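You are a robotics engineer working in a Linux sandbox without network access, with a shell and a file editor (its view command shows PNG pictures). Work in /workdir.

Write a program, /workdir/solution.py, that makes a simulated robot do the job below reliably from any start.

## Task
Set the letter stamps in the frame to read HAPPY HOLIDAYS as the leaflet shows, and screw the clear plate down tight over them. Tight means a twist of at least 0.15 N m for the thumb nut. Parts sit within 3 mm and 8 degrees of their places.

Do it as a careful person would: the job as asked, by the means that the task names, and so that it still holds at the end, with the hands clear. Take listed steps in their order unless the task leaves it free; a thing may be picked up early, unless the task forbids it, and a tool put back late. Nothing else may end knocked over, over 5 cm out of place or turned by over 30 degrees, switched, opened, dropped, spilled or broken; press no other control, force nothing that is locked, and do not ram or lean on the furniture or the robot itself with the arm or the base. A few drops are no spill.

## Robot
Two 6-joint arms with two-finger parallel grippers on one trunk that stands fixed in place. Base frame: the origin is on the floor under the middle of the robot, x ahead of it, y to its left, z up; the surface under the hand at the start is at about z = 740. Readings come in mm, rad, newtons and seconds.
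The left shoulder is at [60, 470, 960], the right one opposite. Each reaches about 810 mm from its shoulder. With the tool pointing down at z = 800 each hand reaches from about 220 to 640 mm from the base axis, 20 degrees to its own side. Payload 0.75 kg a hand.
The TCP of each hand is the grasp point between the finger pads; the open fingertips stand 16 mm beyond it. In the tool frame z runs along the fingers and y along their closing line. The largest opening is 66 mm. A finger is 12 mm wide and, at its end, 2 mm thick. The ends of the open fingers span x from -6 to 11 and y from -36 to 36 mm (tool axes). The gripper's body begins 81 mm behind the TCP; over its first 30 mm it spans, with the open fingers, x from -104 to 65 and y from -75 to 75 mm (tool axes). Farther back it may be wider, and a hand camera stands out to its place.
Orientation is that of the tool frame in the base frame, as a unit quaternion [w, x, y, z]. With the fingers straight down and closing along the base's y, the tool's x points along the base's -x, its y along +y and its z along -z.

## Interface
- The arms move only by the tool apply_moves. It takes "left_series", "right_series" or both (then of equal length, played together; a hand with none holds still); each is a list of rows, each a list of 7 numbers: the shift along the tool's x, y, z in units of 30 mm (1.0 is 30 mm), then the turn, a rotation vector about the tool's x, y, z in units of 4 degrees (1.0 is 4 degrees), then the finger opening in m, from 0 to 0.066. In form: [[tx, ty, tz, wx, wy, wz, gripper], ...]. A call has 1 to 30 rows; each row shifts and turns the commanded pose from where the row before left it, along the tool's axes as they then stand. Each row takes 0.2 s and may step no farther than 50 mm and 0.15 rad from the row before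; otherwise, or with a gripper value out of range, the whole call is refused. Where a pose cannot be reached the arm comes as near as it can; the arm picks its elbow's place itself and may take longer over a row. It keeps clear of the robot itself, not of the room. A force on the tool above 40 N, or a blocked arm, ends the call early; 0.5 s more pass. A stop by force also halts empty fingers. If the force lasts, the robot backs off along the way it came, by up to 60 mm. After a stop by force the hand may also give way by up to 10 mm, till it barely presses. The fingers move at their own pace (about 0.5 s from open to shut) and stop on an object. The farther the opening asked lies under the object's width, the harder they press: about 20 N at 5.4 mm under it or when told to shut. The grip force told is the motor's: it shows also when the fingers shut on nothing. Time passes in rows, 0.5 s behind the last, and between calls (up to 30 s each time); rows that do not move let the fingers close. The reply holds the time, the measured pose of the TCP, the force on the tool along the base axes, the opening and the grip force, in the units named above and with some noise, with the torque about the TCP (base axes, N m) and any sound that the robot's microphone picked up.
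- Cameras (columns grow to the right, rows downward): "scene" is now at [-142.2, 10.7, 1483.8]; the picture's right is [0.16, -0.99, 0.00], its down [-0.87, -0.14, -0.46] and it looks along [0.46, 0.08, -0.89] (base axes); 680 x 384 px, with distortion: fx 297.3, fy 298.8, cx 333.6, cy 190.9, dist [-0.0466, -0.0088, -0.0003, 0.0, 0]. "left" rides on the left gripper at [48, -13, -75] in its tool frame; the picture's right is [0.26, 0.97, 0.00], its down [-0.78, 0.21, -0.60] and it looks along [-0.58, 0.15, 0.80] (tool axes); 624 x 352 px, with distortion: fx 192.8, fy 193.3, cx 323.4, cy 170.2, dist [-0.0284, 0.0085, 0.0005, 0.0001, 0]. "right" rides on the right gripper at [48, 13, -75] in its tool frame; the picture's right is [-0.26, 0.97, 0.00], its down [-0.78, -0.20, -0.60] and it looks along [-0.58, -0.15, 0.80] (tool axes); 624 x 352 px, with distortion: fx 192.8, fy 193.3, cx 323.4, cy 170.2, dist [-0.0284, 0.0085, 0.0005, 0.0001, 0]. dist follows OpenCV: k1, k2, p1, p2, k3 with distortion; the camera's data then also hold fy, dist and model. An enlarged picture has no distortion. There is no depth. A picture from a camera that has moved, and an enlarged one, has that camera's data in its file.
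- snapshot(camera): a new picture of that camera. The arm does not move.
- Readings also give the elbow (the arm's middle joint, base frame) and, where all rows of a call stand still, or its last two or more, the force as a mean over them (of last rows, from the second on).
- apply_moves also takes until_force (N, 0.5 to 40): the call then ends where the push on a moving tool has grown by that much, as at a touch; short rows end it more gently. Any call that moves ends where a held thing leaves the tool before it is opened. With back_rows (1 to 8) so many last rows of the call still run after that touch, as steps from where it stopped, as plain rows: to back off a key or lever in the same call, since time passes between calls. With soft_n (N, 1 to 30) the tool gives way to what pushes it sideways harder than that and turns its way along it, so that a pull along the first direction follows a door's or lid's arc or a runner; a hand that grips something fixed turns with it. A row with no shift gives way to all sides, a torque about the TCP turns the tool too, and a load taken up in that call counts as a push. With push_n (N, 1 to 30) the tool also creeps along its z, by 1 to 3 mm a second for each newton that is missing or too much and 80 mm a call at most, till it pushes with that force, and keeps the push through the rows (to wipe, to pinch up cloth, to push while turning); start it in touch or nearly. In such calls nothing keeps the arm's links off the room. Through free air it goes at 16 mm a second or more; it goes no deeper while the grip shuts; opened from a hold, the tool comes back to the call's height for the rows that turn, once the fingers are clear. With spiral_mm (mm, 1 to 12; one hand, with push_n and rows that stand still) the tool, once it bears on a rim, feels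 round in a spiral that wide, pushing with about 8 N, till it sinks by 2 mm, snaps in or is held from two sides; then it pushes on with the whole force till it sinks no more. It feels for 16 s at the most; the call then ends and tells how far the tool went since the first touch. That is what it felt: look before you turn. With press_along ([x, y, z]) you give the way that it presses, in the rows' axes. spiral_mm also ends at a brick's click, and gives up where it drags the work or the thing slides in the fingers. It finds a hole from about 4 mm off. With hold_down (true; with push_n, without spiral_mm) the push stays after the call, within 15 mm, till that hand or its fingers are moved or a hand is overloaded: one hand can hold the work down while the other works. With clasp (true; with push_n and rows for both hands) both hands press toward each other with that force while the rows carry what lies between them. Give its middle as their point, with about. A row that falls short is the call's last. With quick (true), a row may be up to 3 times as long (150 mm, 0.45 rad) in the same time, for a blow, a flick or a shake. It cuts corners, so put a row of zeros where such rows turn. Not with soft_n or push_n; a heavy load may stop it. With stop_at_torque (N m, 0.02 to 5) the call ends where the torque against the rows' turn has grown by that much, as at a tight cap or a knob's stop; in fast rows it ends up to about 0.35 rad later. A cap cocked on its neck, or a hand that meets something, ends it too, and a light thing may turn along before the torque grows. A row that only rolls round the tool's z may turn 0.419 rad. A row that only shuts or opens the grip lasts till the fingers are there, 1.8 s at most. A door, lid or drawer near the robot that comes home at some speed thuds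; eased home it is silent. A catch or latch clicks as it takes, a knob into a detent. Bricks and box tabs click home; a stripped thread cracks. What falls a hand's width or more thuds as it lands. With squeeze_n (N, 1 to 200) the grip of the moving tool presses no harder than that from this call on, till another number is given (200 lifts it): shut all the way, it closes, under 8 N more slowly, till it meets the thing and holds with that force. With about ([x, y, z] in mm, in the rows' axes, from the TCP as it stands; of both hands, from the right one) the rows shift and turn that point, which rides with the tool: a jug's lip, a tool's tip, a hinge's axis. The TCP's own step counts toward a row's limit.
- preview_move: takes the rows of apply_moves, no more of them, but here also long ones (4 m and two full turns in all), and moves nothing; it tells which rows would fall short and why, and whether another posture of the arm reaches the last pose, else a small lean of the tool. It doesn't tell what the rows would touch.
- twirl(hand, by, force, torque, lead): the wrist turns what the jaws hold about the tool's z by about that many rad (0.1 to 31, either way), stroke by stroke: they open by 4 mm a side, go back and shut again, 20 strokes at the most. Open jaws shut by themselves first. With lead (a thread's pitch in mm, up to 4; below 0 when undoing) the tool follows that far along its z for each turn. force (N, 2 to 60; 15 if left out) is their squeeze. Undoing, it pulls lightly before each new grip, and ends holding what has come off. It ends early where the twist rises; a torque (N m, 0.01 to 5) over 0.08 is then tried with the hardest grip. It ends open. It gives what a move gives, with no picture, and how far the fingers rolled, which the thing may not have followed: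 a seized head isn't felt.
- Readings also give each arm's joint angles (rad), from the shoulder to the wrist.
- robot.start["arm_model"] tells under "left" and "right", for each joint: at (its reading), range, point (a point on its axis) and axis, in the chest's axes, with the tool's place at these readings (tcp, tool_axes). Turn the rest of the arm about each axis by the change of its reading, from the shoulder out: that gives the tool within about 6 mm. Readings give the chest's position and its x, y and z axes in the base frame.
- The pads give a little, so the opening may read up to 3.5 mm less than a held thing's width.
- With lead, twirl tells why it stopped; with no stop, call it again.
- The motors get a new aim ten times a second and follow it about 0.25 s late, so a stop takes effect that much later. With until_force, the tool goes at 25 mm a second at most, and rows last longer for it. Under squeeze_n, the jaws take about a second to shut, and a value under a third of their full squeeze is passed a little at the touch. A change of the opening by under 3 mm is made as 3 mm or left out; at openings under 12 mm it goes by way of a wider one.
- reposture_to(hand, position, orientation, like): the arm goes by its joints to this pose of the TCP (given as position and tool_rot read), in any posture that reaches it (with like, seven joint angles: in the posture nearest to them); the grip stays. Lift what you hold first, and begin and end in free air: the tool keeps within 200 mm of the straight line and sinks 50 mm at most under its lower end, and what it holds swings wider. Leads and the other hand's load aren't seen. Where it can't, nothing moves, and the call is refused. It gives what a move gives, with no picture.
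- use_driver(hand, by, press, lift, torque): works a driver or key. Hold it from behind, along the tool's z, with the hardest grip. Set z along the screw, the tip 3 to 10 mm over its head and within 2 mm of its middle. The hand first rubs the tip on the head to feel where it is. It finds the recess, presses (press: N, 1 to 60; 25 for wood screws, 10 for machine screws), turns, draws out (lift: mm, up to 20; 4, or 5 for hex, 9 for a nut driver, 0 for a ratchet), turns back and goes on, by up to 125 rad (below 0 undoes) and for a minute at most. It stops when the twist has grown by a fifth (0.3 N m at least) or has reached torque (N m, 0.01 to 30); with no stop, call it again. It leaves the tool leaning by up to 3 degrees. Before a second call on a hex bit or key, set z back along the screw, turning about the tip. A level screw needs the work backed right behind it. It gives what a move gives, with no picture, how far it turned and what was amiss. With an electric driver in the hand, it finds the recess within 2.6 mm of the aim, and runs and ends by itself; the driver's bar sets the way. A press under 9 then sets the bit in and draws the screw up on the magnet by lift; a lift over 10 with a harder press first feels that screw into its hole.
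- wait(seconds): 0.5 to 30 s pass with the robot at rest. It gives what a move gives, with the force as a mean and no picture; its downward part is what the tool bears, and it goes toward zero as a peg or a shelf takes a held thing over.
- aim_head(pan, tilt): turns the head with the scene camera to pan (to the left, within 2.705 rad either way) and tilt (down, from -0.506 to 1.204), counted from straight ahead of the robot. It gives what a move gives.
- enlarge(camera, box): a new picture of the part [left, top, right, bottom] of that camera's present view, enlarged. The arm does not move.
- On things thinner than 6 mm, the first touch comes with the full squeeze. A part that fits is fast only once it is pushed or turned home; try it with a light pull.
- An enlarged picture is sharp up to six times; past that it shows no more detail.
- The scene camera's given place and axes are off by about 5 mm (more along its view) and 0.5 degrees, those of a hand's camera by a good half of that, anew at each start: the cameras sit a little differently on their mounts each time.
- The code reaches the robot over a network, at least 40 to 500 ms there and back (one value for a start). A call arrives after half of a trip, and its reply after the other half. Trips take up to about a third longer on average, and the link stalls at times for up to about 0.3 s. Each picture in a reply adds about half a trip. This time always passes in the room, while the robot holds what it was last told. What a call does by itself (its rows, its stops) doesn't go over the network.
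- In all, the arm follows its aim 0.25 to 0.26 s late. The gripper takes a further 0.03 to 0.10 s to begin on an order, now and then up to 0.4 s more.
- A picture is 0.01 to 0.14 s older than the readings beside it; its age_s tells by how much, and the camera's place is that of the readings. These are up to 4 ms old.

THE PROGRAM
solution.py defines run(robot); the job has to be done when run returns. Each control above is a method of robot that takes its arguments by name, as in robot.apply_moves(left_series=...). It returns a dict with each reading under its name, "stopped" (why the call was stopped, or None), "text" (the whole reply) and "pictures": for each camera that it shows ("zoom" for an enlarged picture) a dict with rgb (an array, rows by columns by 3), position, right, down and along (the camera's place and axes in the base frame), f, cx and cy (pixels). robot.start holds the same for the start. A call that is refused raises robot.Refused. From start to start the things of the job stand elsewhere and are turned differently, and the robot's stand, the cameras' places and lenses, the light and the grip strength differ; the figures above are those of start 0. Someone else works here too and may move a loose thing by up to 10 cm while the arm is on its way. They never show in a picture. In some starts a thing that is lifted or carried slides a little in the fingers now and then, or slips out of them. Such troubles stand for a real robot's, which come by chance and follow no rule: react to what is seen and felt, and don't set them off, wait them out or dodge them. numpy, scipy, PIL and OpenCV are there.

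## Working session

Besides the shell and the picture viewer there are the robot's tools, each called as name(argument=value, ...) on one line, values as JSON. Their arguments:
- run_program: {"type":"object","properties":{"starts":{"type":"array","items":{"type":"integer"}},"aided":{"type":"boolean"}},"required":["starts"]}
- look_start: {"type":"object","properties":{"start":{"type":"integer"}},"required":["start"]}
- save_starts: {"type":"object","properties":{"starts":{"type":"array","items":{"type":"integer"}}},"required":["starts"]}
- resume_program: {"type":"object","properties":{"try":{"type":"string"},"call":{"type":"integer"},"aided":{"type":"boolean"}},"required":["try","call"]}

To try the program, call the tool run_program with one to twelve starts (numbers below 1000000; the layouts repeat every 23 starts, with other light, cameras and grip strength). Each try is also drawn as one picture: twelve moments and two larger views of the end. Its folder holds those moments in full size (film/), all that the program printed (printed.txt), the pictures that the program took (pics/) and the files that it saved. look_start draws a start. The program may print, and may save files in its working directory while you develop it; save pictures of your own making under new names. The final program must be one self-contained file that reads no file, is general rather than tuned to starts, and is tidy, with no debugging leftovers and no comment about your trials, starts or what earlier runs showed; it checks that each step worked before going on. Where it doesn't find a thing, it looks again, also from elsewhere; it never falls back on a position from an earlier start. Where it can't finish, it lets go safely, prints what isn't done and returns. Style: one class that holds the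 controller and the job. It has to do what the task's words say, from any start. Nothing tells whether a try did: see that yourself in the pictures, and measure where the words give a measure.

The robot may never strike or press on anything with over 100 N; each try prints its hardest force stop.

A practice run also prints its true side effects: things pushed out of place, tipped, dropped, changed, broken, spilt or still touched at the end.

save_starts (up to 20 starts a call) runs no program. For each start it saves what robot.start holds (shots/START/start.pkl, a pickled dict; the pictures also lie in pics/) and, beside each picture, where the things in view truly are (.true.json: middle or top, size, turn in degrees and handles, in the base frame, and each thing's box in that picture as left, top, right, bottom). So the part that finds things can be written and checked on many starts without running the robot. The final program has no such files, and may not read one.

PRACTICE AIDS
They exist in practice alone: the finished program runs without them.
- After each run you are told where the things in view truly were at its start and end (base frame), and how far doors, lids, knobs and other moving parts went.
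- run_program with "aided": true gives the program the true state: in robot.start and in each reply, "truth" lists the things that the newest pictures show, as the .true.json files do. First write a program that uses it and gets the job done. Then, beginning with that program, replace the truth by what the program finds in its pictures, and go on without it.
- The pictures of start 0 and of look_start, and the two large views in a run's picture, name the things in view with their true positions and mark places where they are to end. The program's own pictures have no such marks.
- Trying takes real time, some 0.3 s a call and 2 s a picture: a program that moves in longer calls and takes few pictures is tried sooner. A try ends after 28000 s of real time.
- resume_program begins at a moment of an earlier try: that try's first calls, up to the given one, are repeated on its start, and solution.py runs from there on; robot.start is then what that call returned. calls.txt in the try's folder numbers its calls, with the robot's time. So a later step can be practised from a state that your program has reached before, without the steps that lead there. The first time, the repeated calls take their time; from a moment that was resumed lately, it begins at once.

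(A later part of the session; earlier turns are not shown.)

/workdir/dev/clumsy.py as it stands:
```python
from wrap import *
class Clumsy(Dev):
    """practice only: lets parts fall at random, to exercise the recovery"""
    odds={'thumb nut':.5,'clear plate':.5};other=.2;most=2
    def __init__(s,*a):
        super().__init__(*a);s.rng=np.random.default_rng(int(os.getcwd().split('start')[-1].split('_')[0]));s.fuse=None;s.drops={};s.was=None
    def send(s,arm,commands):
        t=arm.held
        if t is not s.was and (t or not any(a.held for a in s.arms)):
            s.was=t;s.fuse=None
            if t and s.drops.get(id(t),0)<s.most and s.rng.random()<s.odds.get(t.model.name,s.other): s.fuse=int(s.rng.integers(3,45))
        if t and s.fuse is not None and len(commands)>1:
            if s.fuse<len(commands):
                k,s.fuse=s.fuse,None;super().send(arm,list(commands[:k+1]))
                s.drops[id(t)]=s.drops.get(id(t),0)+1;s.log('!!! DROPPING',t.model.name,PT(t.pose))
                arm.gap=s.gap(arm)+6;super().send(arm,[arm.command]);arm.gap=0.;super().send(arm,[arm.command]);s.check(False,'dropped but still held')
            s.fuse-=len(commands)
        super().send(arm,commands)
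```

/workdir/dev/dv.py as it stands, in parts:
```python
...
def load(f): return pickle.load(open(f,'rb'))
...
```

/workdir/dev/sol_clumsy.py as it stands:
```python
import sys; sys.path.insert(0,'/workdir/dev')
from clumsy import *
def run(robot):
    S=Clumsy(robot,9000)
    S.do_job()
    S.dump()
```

run_program(starts=[104,105,106,107,108,109,110,111,112,113,114,115])

```text
start 104: the program ran to its end; ended at 1490 s after 727 calls; force stops 0; side effects: none; picture: runs/042_start104/film.png
truly, at the start (base frame, mm): stamp frame middle [528.0, 21.0, 764.0], turned -90.0 degrees; red letter stamp middle [309.0, 123.0, 755.0], turned -147.0 degrees; red letter stamp middle [600.0, 304.0, 764.0], turned -90.0 degrees; blue letter stamp middle [600.0, 256.0, 764.0], turned -90.0 degrees; green letter stamp middle [392.0, 365.0, 755.0], turned 53.0 degrees; green letter stamp middle [656.0, 439.0, 755.0], turned -84.0 degrees; yellow letter stamp middle [550.0, 304.0, 764.0], turned -90.0 degrees; purple letter stamp middle [550.0, 256.0, 764.0], turned -90.0 degrees; orange letter stamp middle [622.0, 80.0, 755.0], turned -166.0 degrees; pink letter stamp middle [403.0, 118.0, 755.0], turned -103.0 degrees; pink letter stamp middle [500.0, 304.0, 764.0], turned -90.0 degrees; teal letter stamp middle [500.0, 256.0, 764.0], turned -90.0 degrees; brown letter stamp middle [675.0, 339.0, 755.0], turned -52.0 degrees; brown letter stamp middle [449.0, -101.0, 755.0], turned 66.0 degrees; clear keeper plate middle [609.0, -286.0, 774.0], turned -93.0 degrees; thumb nut middle [504.0, -353.0, 755.0], turned -58.0 degrees
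truly, at the end (base frame, mm): stamp frame middle [347.0, 53.0, 764.0], turned -90.0 degrees; red letter stamp middle [327.0, 22.0, 757.0], turned -90.0 degrees; red letter stamp middle [367.0, 74.0, 757.0], turned -90.0 degrees; blue letter stamp middle [327.0, 43.0, 757.0], turned -90.0 degrees; green letter stamp middle [367.0, 95.0, 757.0], turned -90.0 degrees; green letter stamp middle [327.0, 126.0, 757.0], turned -90.0 degrees; yellow letter stamp middle [327.0, 64.0, 757.0], turned 90.0 degrees; purple letter stamp middle [327.0, 85.0, 757.0], turned -90.0 degrees; orange letter stamp middle [327.0, 106.0, 757.0], turned -90.0 degrees; pink letter stamp middle [367.0, 32.0, 757.0], turned -90.0 degrees; pink letter stamp middle [367.0, 53.0, 757.0], turned -90.0 degrees; teal letter stamp middle [327.0, -20.0, 757.0], turned -90.0 degrees; brown letter stamp middle [327.0, 1.0, 757.0], turned -90.0 degrees; brown letter stamp middle [367.0, 11.0, 757.0], turned -90.0 degrees; clear keeper plate middle [347.0, 52.0, 786.0], turned -90.0 degrees; thumb nut middle [347.0, -47.0, 784.0], turned 135.0 degrees
Done. Twist on the nuts: 0.25 N m, 0.23 N m

start 105: the program ran to its end; ended at 1370 s after 751 calls; force stops 0; side effects: none; picture: runs/042_start105/film.png
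truly, at the start (base frame, mm): stamp frame middle [524.0, 13.0, 764.0], turned 8.0 degrees; red letter stamp middle [504.0, 447.0, 755.0], turned -99.0 degrees; red letter stamp middle [600.0, 304.0, 764.0], turned -90.0 degrees; blue letter stamp middle [600.0, 256.0, 764.0], turned -90.0 degrees; green letter stamp middle [637.0, 154.0, 755.0], turned 176.0 degrees; green letter stamp middle [432.0, 125.0, 755.0], turned 41.0 degrees; yellow letter stamp middle [550.0, 304.0, 764.0], turned -90.0 degrees; purple letter stamp middle [550.0, 256.0, 764.0], turned -90.0 degrees; orange letter stamp middle [350.0, 121.0, 755.0], turned 1.0 degrees; pink letter stamp middle [383.0, 260.0, 755.0], turned -173.0 degrees; pink letter stamp middle [500.0, 304.0, 764.0], turned -90.0 degrees; teal letter stamp middle [500.0, 256.0, 764.0], turned -90.0 degrees; brown letter stamp middle [432.0, 174.0, 755.0], turned -12.0 degrees; brown letter stamp middle [583.0, -83.0, 755.0], turned 76.0 degrees; clear keeper plate middle [564.0, -243.0, 774.0], turned -90.0 degrees; thumb nut middle [446.0, -391.0, 747.0], turned -44.0 degrees
truly, at the end (base frame, mm): stamp frame middle [343.0, 53.0, 764.0], turned -80.0 degrees; red letter stamp middle [329.0, 18.0, 757.0], turned -80.0 degrees; red letter stamp middle [359.0, 77.0, 757.0], turned -79.0 degrees; blue letter stamp middle [325.0, 39.0, 757.0], turned -80.0 degrees; green letter stamp middle [310.0, 121.0, 757.0], turned -80.0 degrees; green letter stamp middle [355.0, 98.0, 757.0], turned -80.0 degrees; yellow letter stamp middle [321.0, 59.0, 757.0], turned 100.0 degrees; purple letter stamp middle [318.0, 80.0, 757.0], turned -80.0 degrees; orange letter stamp middle [314.0, 101.0, 757.0], turned 100.0 degrees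; pink letter stamp middle [366.0, 36.0, 757.0], turned -80.0 degrees; pink letter stamp middle [363.0, 56.0, 757.0], turned -80.0 degrees; teal letter stamp middle [337.0, -23.0, 757.0], turned -80.0 degrees; brown letter stamp middle [370.0, 15.0, 757.0], turned -80.0 degrees; brown letter stamp middle [333.0, -3.0, 757.0], turned -80.0 degrees; clear keeper plate middle [343.0, 52.0, 786.0], turned -79.0 degrees; thumb nut middle [361.0, -46.0, 784.0], turned 153.0 degrees
Done. Twist on the nuts: 0.23 N m, 0.28 N m

start 106: the program ran to its end; ended at 1295 s after 735 calls; force stops 0; side effects: none; picture: runs/042_start106/film.png
truly, at the start (base frame, mm): stamp frame middle [578.0, 107.0, 764.0], turned -152.0 degrees; red letter stamp middle [410.0, 366.0, 755.0], turned -20.0 degrees; red letter stamp middle [650.0, 404.0, 764.0], turned -90.0 degrees; blue letter stamp middle [650.0, 356.0, 764.0], turned -90.0 degrees; green letter stamp middle [499.0, 544.0, 755.0], turned -107.0 degrees; green letter stamp middle [480.0, 373.0, 749.0], turned 114.0 degrees; yellow letter stamp middle [600.0, 404.0, 764.0], turned -90.0 degrees; purple letter stamp middle [600.0, 356.0, 764.0], turned -90.0 degrees; orange letter stamp middle [538.0, 514.0, 755.0], turned -54.0 degrees; pink letter stamp middle [712.0, 254.0, 755.0], turned -103.0 degrees; pink letter stamp middle [550.0, 404.0, 764.0], turned -90.0 degrees; teal letter stamp middle [550.0, 356.0, 764.0], turned -90.0 degrees; brown letter stamp middle [559.0, 241.0, 755.0], turned -82.0 degrees; brown letter stamp middle [406.0, -82.0, 755.0], turned -37.0 degrees; clear keeper plate middle [607.0, -135.0, 774.0], turned -87.0 degrees; thumb nut middle [441.0, -263.0, 747.0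], turned 37.0 degrees
truly, at the end (base frame, mm): stamp frame middle [315.0, 51.0, 764.0], turned -96.0 degrees; red letter stamp middle [338.0, 70.0, 757.0], turned -96.0 degrees; red letter stamp middle [292.0, 22.0, 757.0], turned -96.0 degrees; blue letter stamp middle [294.0, 43.0, 757.0], turned -96.0 degrees; green letter stamp middle [340.0, 91.0, 757.0], turned -96.0 degrees; green letter stamp middle [304.0, 126.0, 757.0], turned -97.0 degrees; yellow letter stamp middle [297.0, 63.0, 757.0], turned -96.0 degrees; purple letter stamp middle [299.0, 84.0, 757.0], turned -96.0 degrees; orange letter stamp middle [301.0, 105.0, 757.0], turned 84.0 degrees; pink letter stamp middle [333.0, 28.0, 757.0], turned -96.0 degrees; pink letter stamp middle [335.0, 49.0, 757.0], turned -96.0 degrees; teal letter stamp middle [288.0, -20.0, 757.0], turned -96.0 degrees; brown letter stamp middle [331.0, 7.0, 757.0], turned -96.0 degrees; brown letter stamp middle [290.0, 1.0, 757.0], turned -96.0 degrees; clear keeper plate middle [315.0, 50.0, 786.0], turned -96.0 degrees; thumb nut middle [326.0, 150.0, 784.0], turned 17.0 degrees
Done. Twist on the nuts: 0.25 N m, 0.23 N m

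start 107: the program ran to its end; ended at 1609 s after 835 calls; force stops 0; side effects: none; picture: runs/042_start107/film.png
truly, at the start (base frame, mm): stamp frame middle [572.0, -91.0, 764.0], turned -86.0 degrees; red letter stamp middle [326.0, 17.0, 755.0], turned -171.0 degrees; red letter stamp middle [600.0, 204.0, 764.0], turned -90.0 degrees; blue letter stamp middle [600.0, 156.0, 764.0], turned -90.0 degrees; green letter stamp middle [658.0, -238.0, 755.0], turned 41.0 degrees; green letter stamp middle [390.0, 289.0, 755.0], turned -101.0 degrees; yellow letter stamp middle [550.0, 204.0, 764.0], turned -90.0 degrees; purple letter stamp middle [550.0, 156.0, 764.0], turned -90.0 degrees; orange letter stamp middle [403.0, 249.0, 755.0], turned -114.0 degrees; pink letter stamp middle [456.0, 305.0, 755.0], turned -55.0 degrees; pink letter stamp middle [500.0, 204.0, 764.0], turned -90.0 degrees; teal letter stamp middle [500.0, 156.0, 764.0], turned -90.0 degrees; brown letter stamp middle [671.0, 184.0, 755.0], turned -90.0 degrees; brown letter stamp middle [398.0, -190.0, 755.0], turned 28.0 degrees; clear keeper plate middle [552.0, -338.0, 774.0], turned -90.0 degrees; thumb nut middle [460.0, -67.0, 747.0], turned -58.0 degrees
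truly, at the end (base frame, mm): stamp frame middle [338.0, 46.0, 764.0], turned -84.0 degrees; red letter stamp middle [322.0, 13.0, 757.0], turned -84.0 degrees; red letter stamp middle [356.0, 70.0, 757.0], turned -84.0 degrees; blue letter stamp middle [319.0, 34.0, 757.0], turned -84.0 degrees; green letter stamp middle [310.0, 117.0, 757.0], turned -84.0 degrees; green letter stamp middle [353.0, 91.0, 757.0], turned 96.0 degrees; yellow letter stamp middle [317.0, 55.0, 757.0], turned -84.0 degrees; purple letter stamp middle [315.0, 76.0, 757.0], turned -84.0 degrees; orange letter stamp middle [313.0, 97.0, 757.0], turned -84.0 degrees; pink letter stamp middle [360.0, 28.0, 757.0], turned -84.0 degrees; pink letter stamp middle [358.0, 49.0, 757.0], turned -84.0 degrees; teal letter stamp middle [326.0, -29.0, 757.0], turned -84.0 degrees; brown letter stamp middle [324.0, -8.0, 757.0], turned -84.0 degrees; brown letter stamp middle [363.0, 7.0, 757.0], turned -84.0 degrees; clear keeper plate middle [338.0, 46.0, 786.0], turned -84.0 degrees; thumb nut middle [349.0, -53.0, 784.0], turned -62.0 degrees
Done. Twist on the nuts: 0.23 N m, 0.26 N m

start 108: the program ran to its end; ended at 1570 s after 724 calls; force stops 0; side effects: none; picture: runs/042_start108/film.png
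truly, at the start (base frame, mm): stamp frame middle [495.0, -28.0, 764.0], turned 180.0 degrees; red letter stamp middle [683.0, 353.0, 755.0], turned 142.0 degrees; red letter stamp middle [600.0, 204.0, 764.0], turned -90.0 degrees; blue letter stamp middle [600.0, 156.0, 764.0], turned -90.0 degrees; green letter stamp middle [402.0, 249.0, 755.0], turned -141.0 degrees; green letter stamp middle [662.0, 222.0, 755.0], turned 48.0 degrees; yellow letter stamp middle [550.0, 204.0, 764.0], turned -90.0 degrees; purple letter stamp middle [550.0, 156.0, 764.0], turned -90.0 degrees; orange letter stamp middle [482.0, -181.0, 755.0], turned 161.0 degrees; pink letter stamp middle [345.0, 22.0, 755.0], turned -173.0 degrees; pink letter stamp middle [500.0, 204.0, 764.0], turned -90.0 degrees; teal letter stamp middle [500.0, 156.0, 764.0], turned -90.0 degrees; brown letter stamp middle [419.0, 85.0, 755.0], turned 130.0 degrees; brown letter stamp middle [497.0, -323.0, 763.0], turned 48.0 degrees; clear keeper plate middle [580.0, -340.0, 774.0], turned -90.0 degrees; thumb nut middle [531.0, -156.0, 747.0], turned -54.0 degrees
truly, at the end (base frame, mm): stamp frame middle [337.0, 47.0, 764.0], turned 91.0 degrees; red letter stamp middle [317.0, 26.0, 757.0], turned 91.0 degrees; red letter stamp middle [356.0, 79.0, 757.0], turned 91.0 degrees; blue letter stamp middle [357.0, 58.0, 757.0], turned 91.0 degrees; green letter stamp middle [318.0, 5.0, 757.0], turned 91.0 degrees; green letter stamp middle [358.0, -26.0, 757.0], turned 92.0 degrees; yellow letter stamp middle [357.0, 37.0, 757.0], turned -89.0 degrees; purple letter stamp middle [358.0, 16.0, 757.0], turned 91.0 degrees; orange letter stamp middle [358.0, -5.0, 757.0], turned 91.0 degrees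; pink letter stamp middle [317.0, 68.0, 757.0], turned 91.0 degrees; pink letter stamp middle [317.0, 47.0, 757.0], turned 91.0 degrees; teal letter stamp middle [356.0, 121.0, 757.0], turned 91.0 degrees; brown letter stamp middle [356.0, 100.0, 757.0], turned 91.0 degrees; brown letter stamp middle [316.0, 89.0, 757.0], turned 91.0 degrees; clear keeper plate middle [336.0, 47.0, 786.0], turned 91.0 degrees; thumb nut middle [336.0, 147.0, 784.0], turned -20.0 degrees
Done. Twist on the nuts: 0.23 N m, 0.24 N m

start 109: the program ran to its end; ended at 1311 s after 692 calls; force stops 0; side effects: none; picture: runs/042_start109/film.png
truly, at the start (base frame, mm): stamp frame middle [504.0, 30.0, 764.0], turned 20.0 degrees; red letter stamp middle [425.0, 373.0, 755.0], turned 44.0 degrees; red letter stamp middle [600.0, 354.0, 764.0], turned -90.0 degrees; blue letter stamp middle [600.0, 306.0, 764.0], turned -90.0 degrees; green letter stamp middle [770.0, 348.0, 755.0], turned -114.0 degrees; green letter stamp middle [601.0, 192.0, 755.0], turned 30.0 degrees; yellow letter stamp middle [550.0, 354.0, 764.0], turned -90.0 degrees; purple letter stamp middle [550.0, 306.0, 764.0], turned -90.0 degrees; orange letter stamp middle [461.0, 512.0, 755.0], turned 160.0 degrees; pink letter stamp middle [423.0, 239.0, 755.0], turned 171.0 degrees; pink letter stamp middle [500.0, 354.0, 764.0], turned -90.0 degrees; teal letter stamp middle [500.0, 306.0, 764.0], turned -90.0 degrees; brown letter stamp middle [514.0, 180.0, 755.0], turned 48.0 degrees; brown letter stamp middle [681.0, -204.0, 755.0], turned -20.0 degrees; clear keeper plate middle [565.0, -225.0, 774.0], turned -90.0 degrees; thumb nut middle [467.0, -305.0, 755.0], turned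 -179.0 degrees
truly, at the end (base frame, mm): stamp frame middle [347.0, 51.0, 764.0], turned 82.0 degrees; red letter stamp middle [371.0, 79.0, 757.0], turned 81.0 degrees; red letter stamp middle [324.0, 33.0, 757.0], turned 82.0 degrees; blue letter stamp middle [368.0, 58.0, 757.0], turned 82.0 degrees; green letter stamp middle [356.0, -25.0, 757.0], turned 82.0 degrees; green letter stamp middle [321.0, 12.0, 757.0], turned 82.0 degrees; yellow letter stamp middle [365.0, 38.0, 757.0], turned -98.0 degrees; purple letter stamp middle [362.0, 17.0, 757.0], turned 82.0 degrees; orange letter stamp middle [359.0, -4.0, 757.0], turned -98.0 degrees; pink letter stamp middle [330.0, 74.0, 757.0], turned 82.0 degrees; pink letter stamp middle [327.0, 53.0, 757.0], turned 82.0 degrees; teal letter stamp middle [377.0, 120.0, 757.0], turned 82.0 degrees; brown letter stamp middle [333.0, 95.0, 757.0], turned 82.0 degrees; brown letter stamp middle [374.0, 100.0, 757.0], turned 82.0 degrees; clear keeper plate middle [347.0, 52.0, 786.0], turned -99.0 degrees; thumb nut middle [333.0, -48.0, 784.0], turned 163.0 degrees
Done. Twist on the nuts: 0.23 N m, 0.26 N m

start 110: the program ran to its end; ended at 1439 s after 787 calls; force stops 0; side effects: none; picture: runs/042_start110/film.png
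truly, at the start (base frame, mm): stamp frame middle [553.0, 37.0, 764.0], turned -170.0 degrees; red letter stamp middle [574.0, 447.0, 755.0], turned -104.0 degrees; red letter stamp middle [600.0, 304.0, 764.0], turned -90.0 degrees; blue letter stamp middle [600.0, 256.0, 764.0], turned -90.0 degrees; green letter stamp middle [427.0, -125.0, 755.0], turned -151.0 degrees; green letter stamp middle [652.0, 130.0, 755.0], turned -50.0 degrees; yellow letter stamp middle [550.0, 304.0, 764.0], turned -90.0 degrees; purple letter stamp middle [550.0, 256.0, 764.0], turned -90.0 degrees; orange letter stamp middle [712.0, 350.0, 755.0], turned -131.0 degrees; pink letter stamp middle [533.0, 147.0, 755.0], turned -29.0 degrees; pink letter stamp middle [500.0, 304.0, 764.0], turned -90.0 degrees; teal letter stamp middle [500.0, 256.0, 764.0], turned -90.0 degrees; brown letter stamp middle [665.0, 290.0, 755.0], turned -134.0 degrees; brown letter stamp middle [393.0, -352.0, 755.0], turned -16.0 degrees; clear keeper plate middle [588.0, -277.0, 774.0], turned -95.0 degrees; thumb nut middle [370.0, -72.0, 747.0], turned -65.0 degrees
truly, at the end (base frame, mm): stamp frame middle [345.0, 58.0, 764.0], turned -97.0 degrees; red letter stamp middle [322.0, 29.0, 757.0], turned -97.0 degrees; red letter stamp middle [368.0, 76.0, 757.0], turned -97.0 degrees; blue letter stamp middle [325.0, 50.0, 757.0], turned -97.0 degrees; green letter stamp middle [334.0, 133.0, 757.0], turned -97.0 degrees; yellow letter stamp middle [327.0, 71.0, 757.0], turned -97.0 degrees; purple letter stamp middle [329.0, 91.0, 757.0], turned -97.0 degrees; orange letter stamp middle [332.0, 112.0, 757.0], turned 83.0 degrees; pink letter stamp middle [363.0, 34.0, 757.0], turned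 -97.0 degrees; pink letter stamp middle [365.0, 55.0, 757.0], turned -97.0 degrees; teal letter stamp middle [317.0, -13.0, 757.0], turned -97.0 degrees; brown letter stamp middle [319.0, 8.0, 757.0], turned -97.0 degrees; brown letter stamp middle [360.0, 14.0, 757.0], turned -97.0 degrees; clear keeper plate middle [346.0, 58.0, 786.0], turned -97.0 degrees; thumb nut middle [333.0, -42.0, 784.0], turned -44.0 degrees; thumb nut middle [358.0, 157.0, 784.0], turned 30.0 degrees
Done. Twist on the nuts: 0.23 N m, 0.24 N m

start 111: the program ran to its end; ended at 1629 s after 850 calls; force stops 0; side effects: none; picture: runs/042_start111/film.png
truly, at the start (base frame, mm): stamp frame middle [490.0, 84.0, 764.0], turned -9.0 degrees; red letter stamp middle [705.0, 380.0, 755.0], turned 124.0 degrees; red letter stamp middle [600.0, 354.0, 764.0], turned -90.0 degrees; blue letter stamp middle [600.0, 306.0, 764.0], turned -90.0 degrees; green letter stamp middle [651.0, 181.0, 755.0], turned -166.0 degrees; green letter stamp middle [658.0, 344.0, 755.0], turned -171.0 degrees; yellow letter stamp middle [550.0, 354.0, 764.0], turned -90.0 degrees; purple letter stamp middle [550.0, 306.0, 764.0], turned -90.0 degrees; orange letter stamp middle [435.0, 516.0, 755.0], turned -126.0 degrees; pink letter stamp middle [442.0, 212.0, 755.0], turned -14.0 degrees; pink letter stamp middle [500.0, 354.0, 764.0], turned -90.0 degrees; teal letter stamp middle [500.0, 306.0, 764.0], turned -90.0 degrees; brown letter stamp middle [306.0, 281.0, 755.0], turned -145.0 degrees; brown letter stamp middle [404.0, -90.0, 755.0], turned -161.0 degrees; clear keeper plate middle [555.0, -228.0, 774.0], turned -85.0 degrees; thumb nut middle [342.0, -43.0,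 747.0], turned -84.0 degrees
truly, at the end (base frame, mm): stamp frame middle [339.0, 35.0, 764.0], turned 84.0 degrees; red letter stamp middle [362.0, 64.0, 757.0], turned 84.0 degrees; red letter stamp middle [317.0, 16.0, 757.0], turned 84.0 degrees; green letter stamp middle [351.0, -40.0, 757.0], turned 83.0 degrees; green letter stamp middle [314.0, -4.0, 757.0], turned 84.0 degrees; yellow letter stamp middle [357.0, 23.0, 757.0], turned -96.0 degrees; orange letter stamp middle [353.0, -19.0, 757.0], turned -96.0 degrees; pink letter stamp middle [321.0, 58.0, 757.0], turned 84.0 degrees; pink letter stamp middle [319.0, 37.0, 757.0], turned 84.0 degrees; teal letter stamp middle [366.0, 106.0, 757.0], turned 84.0 degrees; brown letter stamp middle [323.0, 79.0, 757.0], turned 84.0 degrees; brown letter stamp middle [364.0, 85.0, 757.0], turned 85.0 degrees; clear keeper plate middle [339.0, 36.0, 786.0], turned 83.0 degrees; thumb nut middle [328.0, -64.0, 784.0], turned -19.0 degrees; thumb nut middle [350.0, 135.0, 784.0], turned -104.0 degrees
Done. Twist on the nuts: 0.26 N m, 0.24 N m

start 112: the program ran to its end; ended at 1467 s after 711 calls; force stops 0; side effects: none; picture: runs/042_start112/film.png
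truly, at the start (base frame, mm): stamp frame middle [492.0, 52.0, 764.0], turned -179.0 degrees; red letter stamp middle [526.0, 534.0, 755.0], turned -157.0 degrees; red letter stamp middle [600.0, 354.0, 764.0], turned -90.0 degrees; blue letter stamp middle [600.0, 306.0, 764.0], turned -90.0 degrees; green letter stamp middle [675.0, 404.0, 755.0], turned -35.0 degrees; green letter stamp middle [485.0, 462.0, 749.0], turned 96.0 degrees; yellow letter stamp middle [550.0, 354.0, 764.0], turned -90.0 degrees; purple letter stamp middle [550.0, 306.0, 764.0], turned -90.0 degrees; orange letter stamp middle [443.0, 154.0, 755.0], turned -131.0 degrees; pink letter stamp middle [432.0, 318.0, 755.0], turned -82.0 degrees; pink letter stamp middle [500.0, 354.0, 764.0], turned -90.0 degrees; teal letter stamp middle [500.0, 306.0, 764.0], turned -90.0 degrees; brown letter stamp middle [595.0, 190.0, 755.0], turned -165.0 degrees; brown letter stamp middle [571.0, 130.0, 755.0], turned 63.0 degrees; clear keeper plate middle [622.0, -144.0, 774.0], turned -88.0 degrees; thumb nut middle [567.0, -358.0, 747.0], turned -140.0 degrees
truly, at the end (base frame, mm): stamp frame middle [329.0, 51.0, 764.0], turned -101.0 degrees; red letter stamp middle [303.0, 24.0, 757.0], turned -101.0 degrees; red letter stamp middle [352.0, 68.0, 757.0], turned -101.0 degrees; blue letter stamp middle [307.0, 44.0, 757.0], turned -101.0 degrees; green letter stamp middle [356.0, 88.0, 757.0], turned -101.0 degrees; green letter stamp middle [324.0, 127.0, 757.0], turned -101.0 degrees; yellow letter stamp middle [311.0, 65.0, 757.0], turned -101.0 degrees; purple letter stamp middle [315.0, 86.0, 757.0], turned -101.0 degrees; orange letter stamp middle [319.0, 106.0, 757.0],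 turned 79.0 degrees; pink letter stamp middle [345.0, 27.0, 757.0], turned -101.0 degrees; pink letter stamp middle [349.0, 47.0, 757.0], turned -101.0 degrees; teal letter stamp middle [295.0, -18.0, 757.0], turned -101.0 degrees; brown letter stamp middle [340.0, 6.0, 757.0], turned -101.0 degrees; brown letter stamp middle [299.0, 3.0, 757.0], turned -101.0 degrees; clear keeper plate middle [329.0, 51.0, 786.0], turned -101.0 degrees; thumb nut middle [310.0, -48.0, 784.0], turned -111.0 degrees
Done. Twist on the nuts: 0.23 N m, 0.24 N m

start 113: the program ran to its end; ended at 1351 s after 747 calls; force stops 0; side effects: none; picture: runs/042_start113/film.png
truly, at the start (base frame, mm): stamp frame middle [501.0, 28.0, 764.0], turned -14.0 degrees; red letter stamp middle [435.0, 158.0, 755.0], turned -117.0 degrees; red letter stamp middle [600.0, 304.0, 764.0], turned -90.0 degrees; blue letter stamp middle [600.0, 256.0, 764.0], turned -90.0 degrees; green letter stamp middle [646.0, -87.0, 755.0], turned -138.0 degrees; green letter stamp middle [443.0, 258.0, 755.0], turned -40.0 degrees; yellow letter stamp middle [550.0, 304.0, 764.0], turned -90.0 degrees; purple letter stamp middle [550.0, 256.0, 764.0], turned -90.0 degrees; orange letter stamp middle [547.0, 135.0, 755.0], turned -18.0 degrees; pink letter stamp middle [705.0, 411.0, 755.0], turned 16.0 degrees; pink letter stamp middle [500.0, 304.0, 764.0], turned -90.0 degrees; teal letter stamp middle [500.0, 256.0, 764.0], turned -90.0 degrees; brown letter stamp middle [722.0, 282.0, 755.0], turned -40.0 degrees; brown letter stamp middle [724.0, -296.0, 755.0], turned -149.0 degrees; clear keeper plate middle [580.0, -240.0, 774.0], turned -90.0 degrees; thumb nut middle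 [425.0, -305.0, 747.0], turned -4.0 degrees
truly, at the end (base frame, mm): stamp frame middle [348.0, 55.0, 764.0], turned -84.0 degrees; red letter stamp middle [332.0, 21.0, 757.0], turned -84.0 degrees; red letter stamp middle [366.0, 78.0, 757.0], turned -84.0 degrees; blue letter stamp middle [329.0, 42.0, 757.0], turned -84.0 degrees; green letter stamp middle [321.0, 126.0, 757.0], turned -84.0 degrees; green letter stamp middle [363.0, 98.0, 757.0], turned -84.0 degrees; yellow letter stamp middle [327.0, 63.0, 757.0], turned -84.0 degrees; purple letter stamp middle [325.0, 84.0, 757.0], turned -84.0 degrees; orange letter stamp middle [323.0, 105.0, 757.0], turned 96.0 degrees; pink letter stamp middle [370.0, 36.0, 757.0], turned -84.0 degrees; pink letter stamp middle [368.0, 57.0, 757.0], turned -84.0 degrees; teal letter stamp middle [336.0, -21.0, 757.0], turned -84.0 degrees; brown letter stamp middle [372.0, 15.0, 757.0], turned -85.0 degrees; brown letter stamp middle [334.0, 0.0, 757.0], turned -84.0 degrees; clear keeper plate middle [348.0, 54.0, 786.0], turned -84.0 degrees; thumb nut middle [338.0, 154.0, 784.0], turned -47.0 degrees
Done. Twist on the nuts: 0.23 N m, 0.24 N m

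start 114: the program ran to its end; ended at 1377 s after 728 calls; force stops 0; side effects: none; picture: runs/042_start114/film.png
truly, at the start (base frame, mm): stamp frame middle [523.0, 28.0, 764.0], turned -27.0 degrees; red letter stamp middle [347.0, 225.0, 755.0], turned 110.0 degrees; red letter stamp middle [600.0, 304.0, 764.0], turned -90.0 degrees; blue letter stamp middle [600.0, 256.0, 764.0], turned -90.0 degrees; green letter stamp middle [755.0, 252.0, 755.0], turned 100.0 degrees; green letter stamp middle [380.0, 319.0, 755.0], turned 43.0 degrees; yellow letter stamp middle [550.0, 304.0, 764.0], turned -90.0 degrees; purple letter stamp middle [550.0, 256.0, 764.0], turned -90.0 degrees; orange letter stamp middle [681.0, 242.0, 755.0], turned 45.0 degrees; pink letter stamp middle [280.0, 350.0, 755.0], turned 119.0 degrees; pink letter stamp middle [500.0, 304.0, 764.0], turned -90.0 degrees; teal letter stamp middle [500.0, 256.0, 764.0], turned -90.0 degrees; brown letter stamp middle [637.0, 418.0, 755.0], turned 136.0 degrees; brown letter stamp middle [421.0, -226.0, 755.0], turned 7.0 degrees; clear keeper plate middle [588.0, -232.0, 774.0], turned -103.0 degrees; thumb nut middle [399.0, -166.0, 747.0], turned 97.0 degrees
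truly, at the end (base frame, mm): stamp frame middle [324.0, 47.0, 764.0], turned -82.0 degrees; red letter stamp middle [309.0, 13.0, 757.0], turned -82.0 degrees; red letter stamp middle [341.0, 71.0, 757.0], turned -82.0 degrees; blue letter stamp middle [306.0, 34.0, 757.0], turned -82.0 degrees; green letter stamp middle [294.0, 117.0, 757.0], turned -82.0 degrees; green letter stamp middle [338.0, 92.0, 757.0], turned -82.0 degrees; yellow letter stamp middle [303.0, 55.0, 757.0], turned -82.0 degrees; purple letter stamp middle [300.0, 76.0, 757.0], turned -82.0 degrees; orange letter stamp middle [298.0, 97.0, 757.0], turned 98.0 degrees; pink letter stamp middle [344.0, 50.0, 757.0], turned -82.0 degrees; teal letter stamp middle [315.0, -29.0, 757.0], turned -82.0 degrees; brown letter stamp middle [312.0, -8.0, 757.0], turned -83.0 degrees; clear keeper plate middle [324.0, 46.0, 786.0], turned -82.0 degrees; thumb nut middle [311.0, 146.0, 784.0], turned 61.0 degrees; thumb nut middle [338.0, -52.0, 784.0], turned -28.0 degrees
Done. Twist on the nuts: 0.24 N m, 0.23 N m

start 115: the program ran to its end; ended at 1418 s after 704 calls; force stops 0; side effects: none; picture: runs/042_start115/film.png
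truly, at the start (base frame, mm): stamp frame middle [495.0, -1.0, 764.0], turned 164.0 degrees; red letter stamp middle [661.0, 150.0, 755.0], turned 31.0 degrees; red letter stamp middle [600.0, 304.0, 764.0], turned -90.0 degrees; blue letter stamp middle [600.0, 256.0, 764.0], turned -90.0 degrees; green letter stamp middle [386.0, 215.0, 755.0], turned -171.0 degrees; green letter stamp middle [679.0, 273.0, 755.0], turned 100.0 degrees; yellow letter stamp middle [550.0, 304.0, 764.0], turned -90.0 degrees; purple letter stamp middle [550.0, 256.0, 764.0], turned -90.0 degrees; orange letter stamp middle [668.0, 379.0, 755.0], turned -149.0 degrees; pink letter stamp middle [432.0, 238.0, 755.0], turned -82.0 degrees; pink letter stamp middle [500.0, 304.0, 764.0], turned -90.0 degrees; teal letter stamp middle [500.0, 256.0, 764.0], turned -90.0 degrees; brown letter stamp middle [438.0, 325.0, 755.0], turned -163.0 degrees; brown letter stamp middle [271.0, -247.0, 755.0], turned 67.0 degrees; clear keeper plate middle [562.0, -254.0, 774.0], turned -89.0 degrees; thumb nut middle [374.0, -160.0, 747.0], turned 15.0 degrees
truly, at the end (base frame, mm): stamp frame middle [329.0, 60.0, 764.0], turned 95.0 degrees; red letter stamp middle [346.0, 93.0, 757.0], turned 95.0 degrees; red letter stamp middle [311.0, 37.0, 757.0], turned 95.0 degrees; blue letter stamp middle [348.0, 72.0, 757.0], turned 95.0 degrees; green letter stamp middle [313.0, 17.0, 757.0], turned 96.0 degrees; green letter stamp middle [356.0, -11.0, 757.0], turned 95.0 degrees; yellow letter stamp middle [350.0, 51.0, 757.0], turned -84.0 degrees; purple letter stamp middle [352.0, 30.0, 757.0], turned 95.0 degrees; orange letter stamp middle [354.0, 10.0, 757.0], turned 95.0 degrees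; pink letter stamp middle [309.0, 58.0, 757.0], turned 95.0 degrees; pink letter stamp middle [307.0, 79.0, 757.0], turned 95.0 degrees; teal letter stamp middle [342.0, 135.0, 757.0], turned 95.0 degrees; brown letter stamp middle [305.0, 100.0, 757.0], turned 95.0 degrees; brown letter stamp middle [344.0, 114.0, 757.0], turned 95.0 degrees; clear keeper plate middle [329.0, 60.0, 786.0], turned -85.0 degrees; thumb nut middle [338.0, -39.0, 784.0], turned -76.0 degrees
Done. Twist on the nuts: 0.25 N m, 0.24 N m
```

```bash
cd /workdir; cp solution.py dev/sol_safe2.py; ls runs/042_start107 runs/042_start107/film; python3 - <<'E'
import cv2,glob,numpy as np,os
ims=[]
for s in range(104,116):
    fs=sorted(glob.glob(f'/workdir/runs/042_start{s}/film.png'));im=cv2.imread(fs[0]);ims.append(im)
print(ims[0].shape)
E
```

```text
runs/042_start107:
calls.txt
film
film.png
pics
printed.txt
solution.py

runs/042_start107/film:
00_0s.png
01_41s.png
02_100s.png
03_159s.png
04_259s.png
05_359s.png
06_563s.png
07_772s.png
08_953s.png
09_1118s.png
10_1380s.png
11_1609s.png
(1000, 1280, 3)
```

View /workdir/runs/042_start107/film.png

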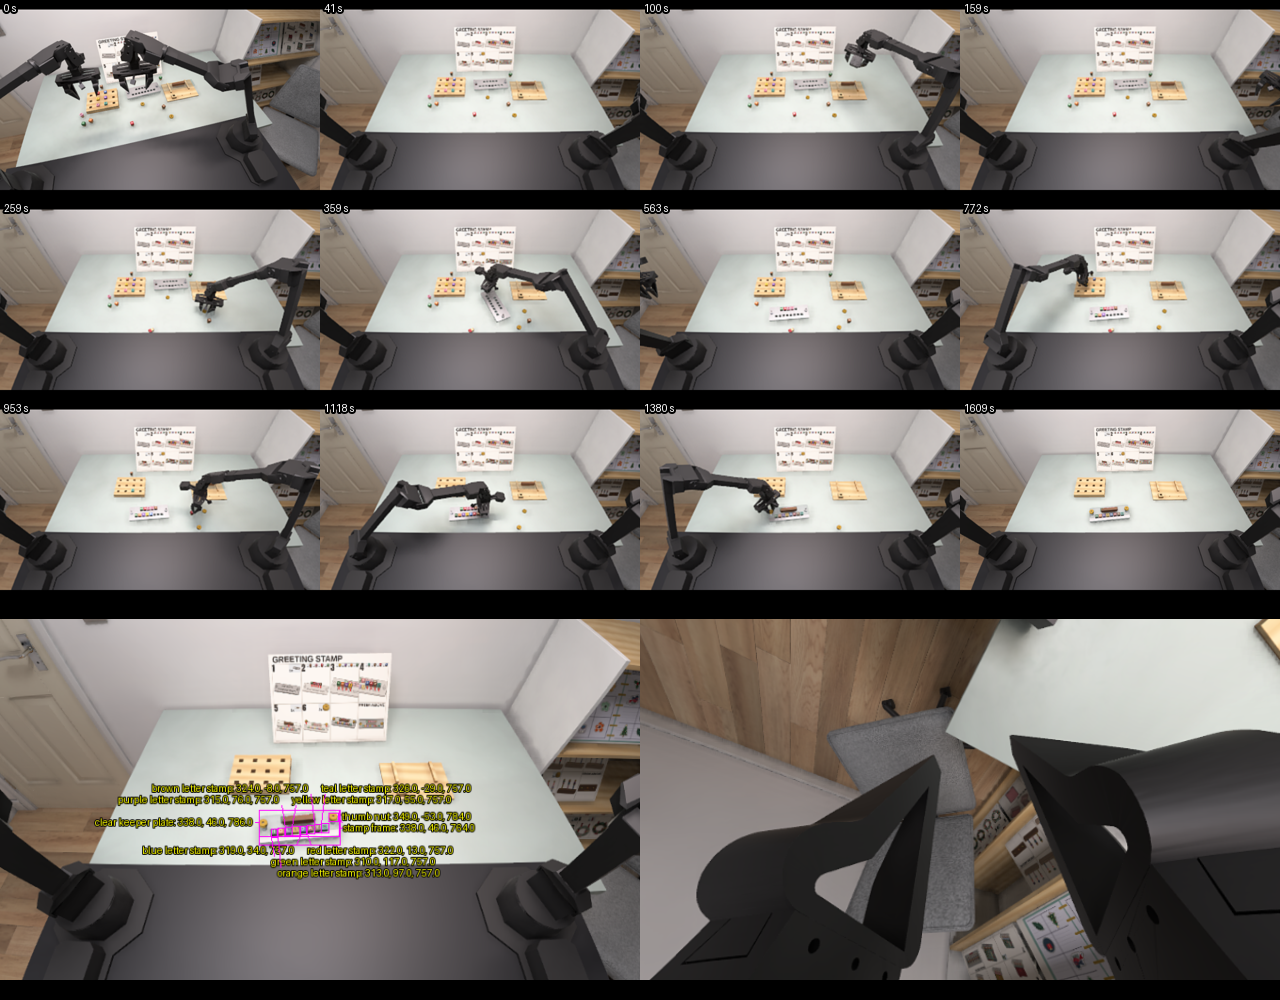

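```bash
cd /workdir; python3 - <<'E'
import cv2,glob,numpy as np,os,json
rows=[]
for s in range(104,116):
    fs=sorted(glob.glob(f'/workdir/runs/042_start{s}/pics/*_zoom.json'),key=lambda f:int(os.path.basename(f).split('_')[0]))
    J=[json.load(open(f)) for f in fs[-45:]];fs=fs[-45:]
    # the closing look at each nut: the last picture, and the last one taken low at the other end before the second nut was fetched
    last=np.array(J[-1]['position']);k=len(J)-1
    while k>0 and np.linalg.norm(np.array(J[k-1]['position'][:2])-last[:2])<130: k-=1
    runs=[i for i in range(5,k) if all(np.linalg.norm(np.array(J[i]['position'][:2])-J[j]['position'][:2])<130 for j in range(i-5,i)) and np.linalg.norm(np.array(J[i+1]['position'][:2])-J[i]['position'][:2])>60]
    pair=[cv2.resize(cv2.imread(fs[i][:-5]+'.png'),(312,176),interpolation=cv2.INTER_AREA) for i in (runs[-1] if runs else k-1,-1)]
    im=np.hstack(pair);cv2.putText(im,str(s),(3,15),0,.5,(0,255,255),2);rows.append(im)
cv2.imwrite('view/a.png',np.vstack([np.hstack(rows[i:i+2]) for i in range(0,12,2)]))
E
```

```text
(no output)
```

View /workdir/view/a.png

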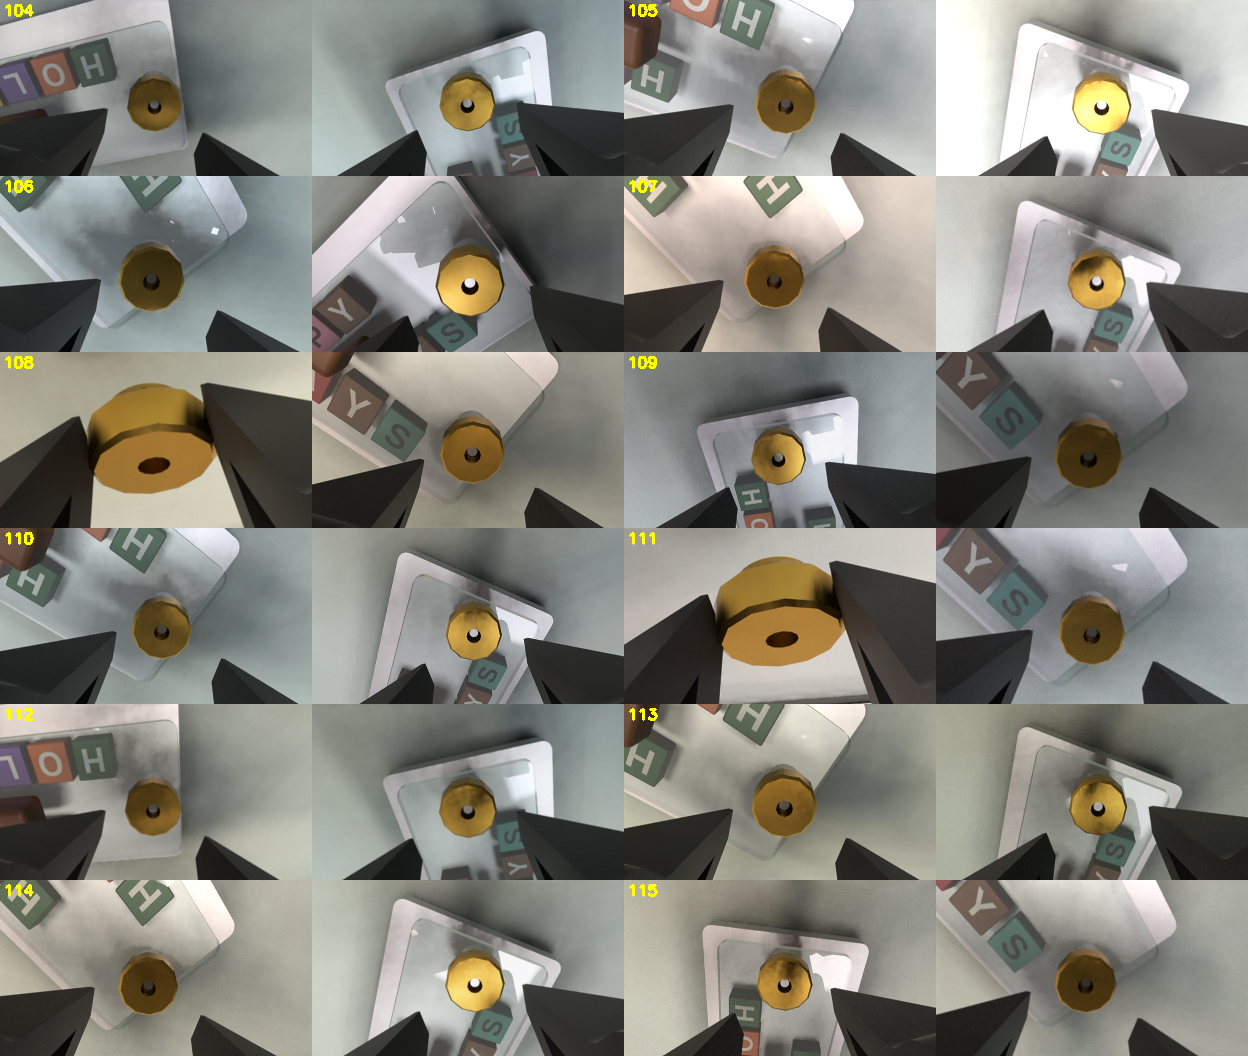

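```bash
cd /workdir; cp dev/sol_clumsy.py solution.py
```

```text
(no output)
```

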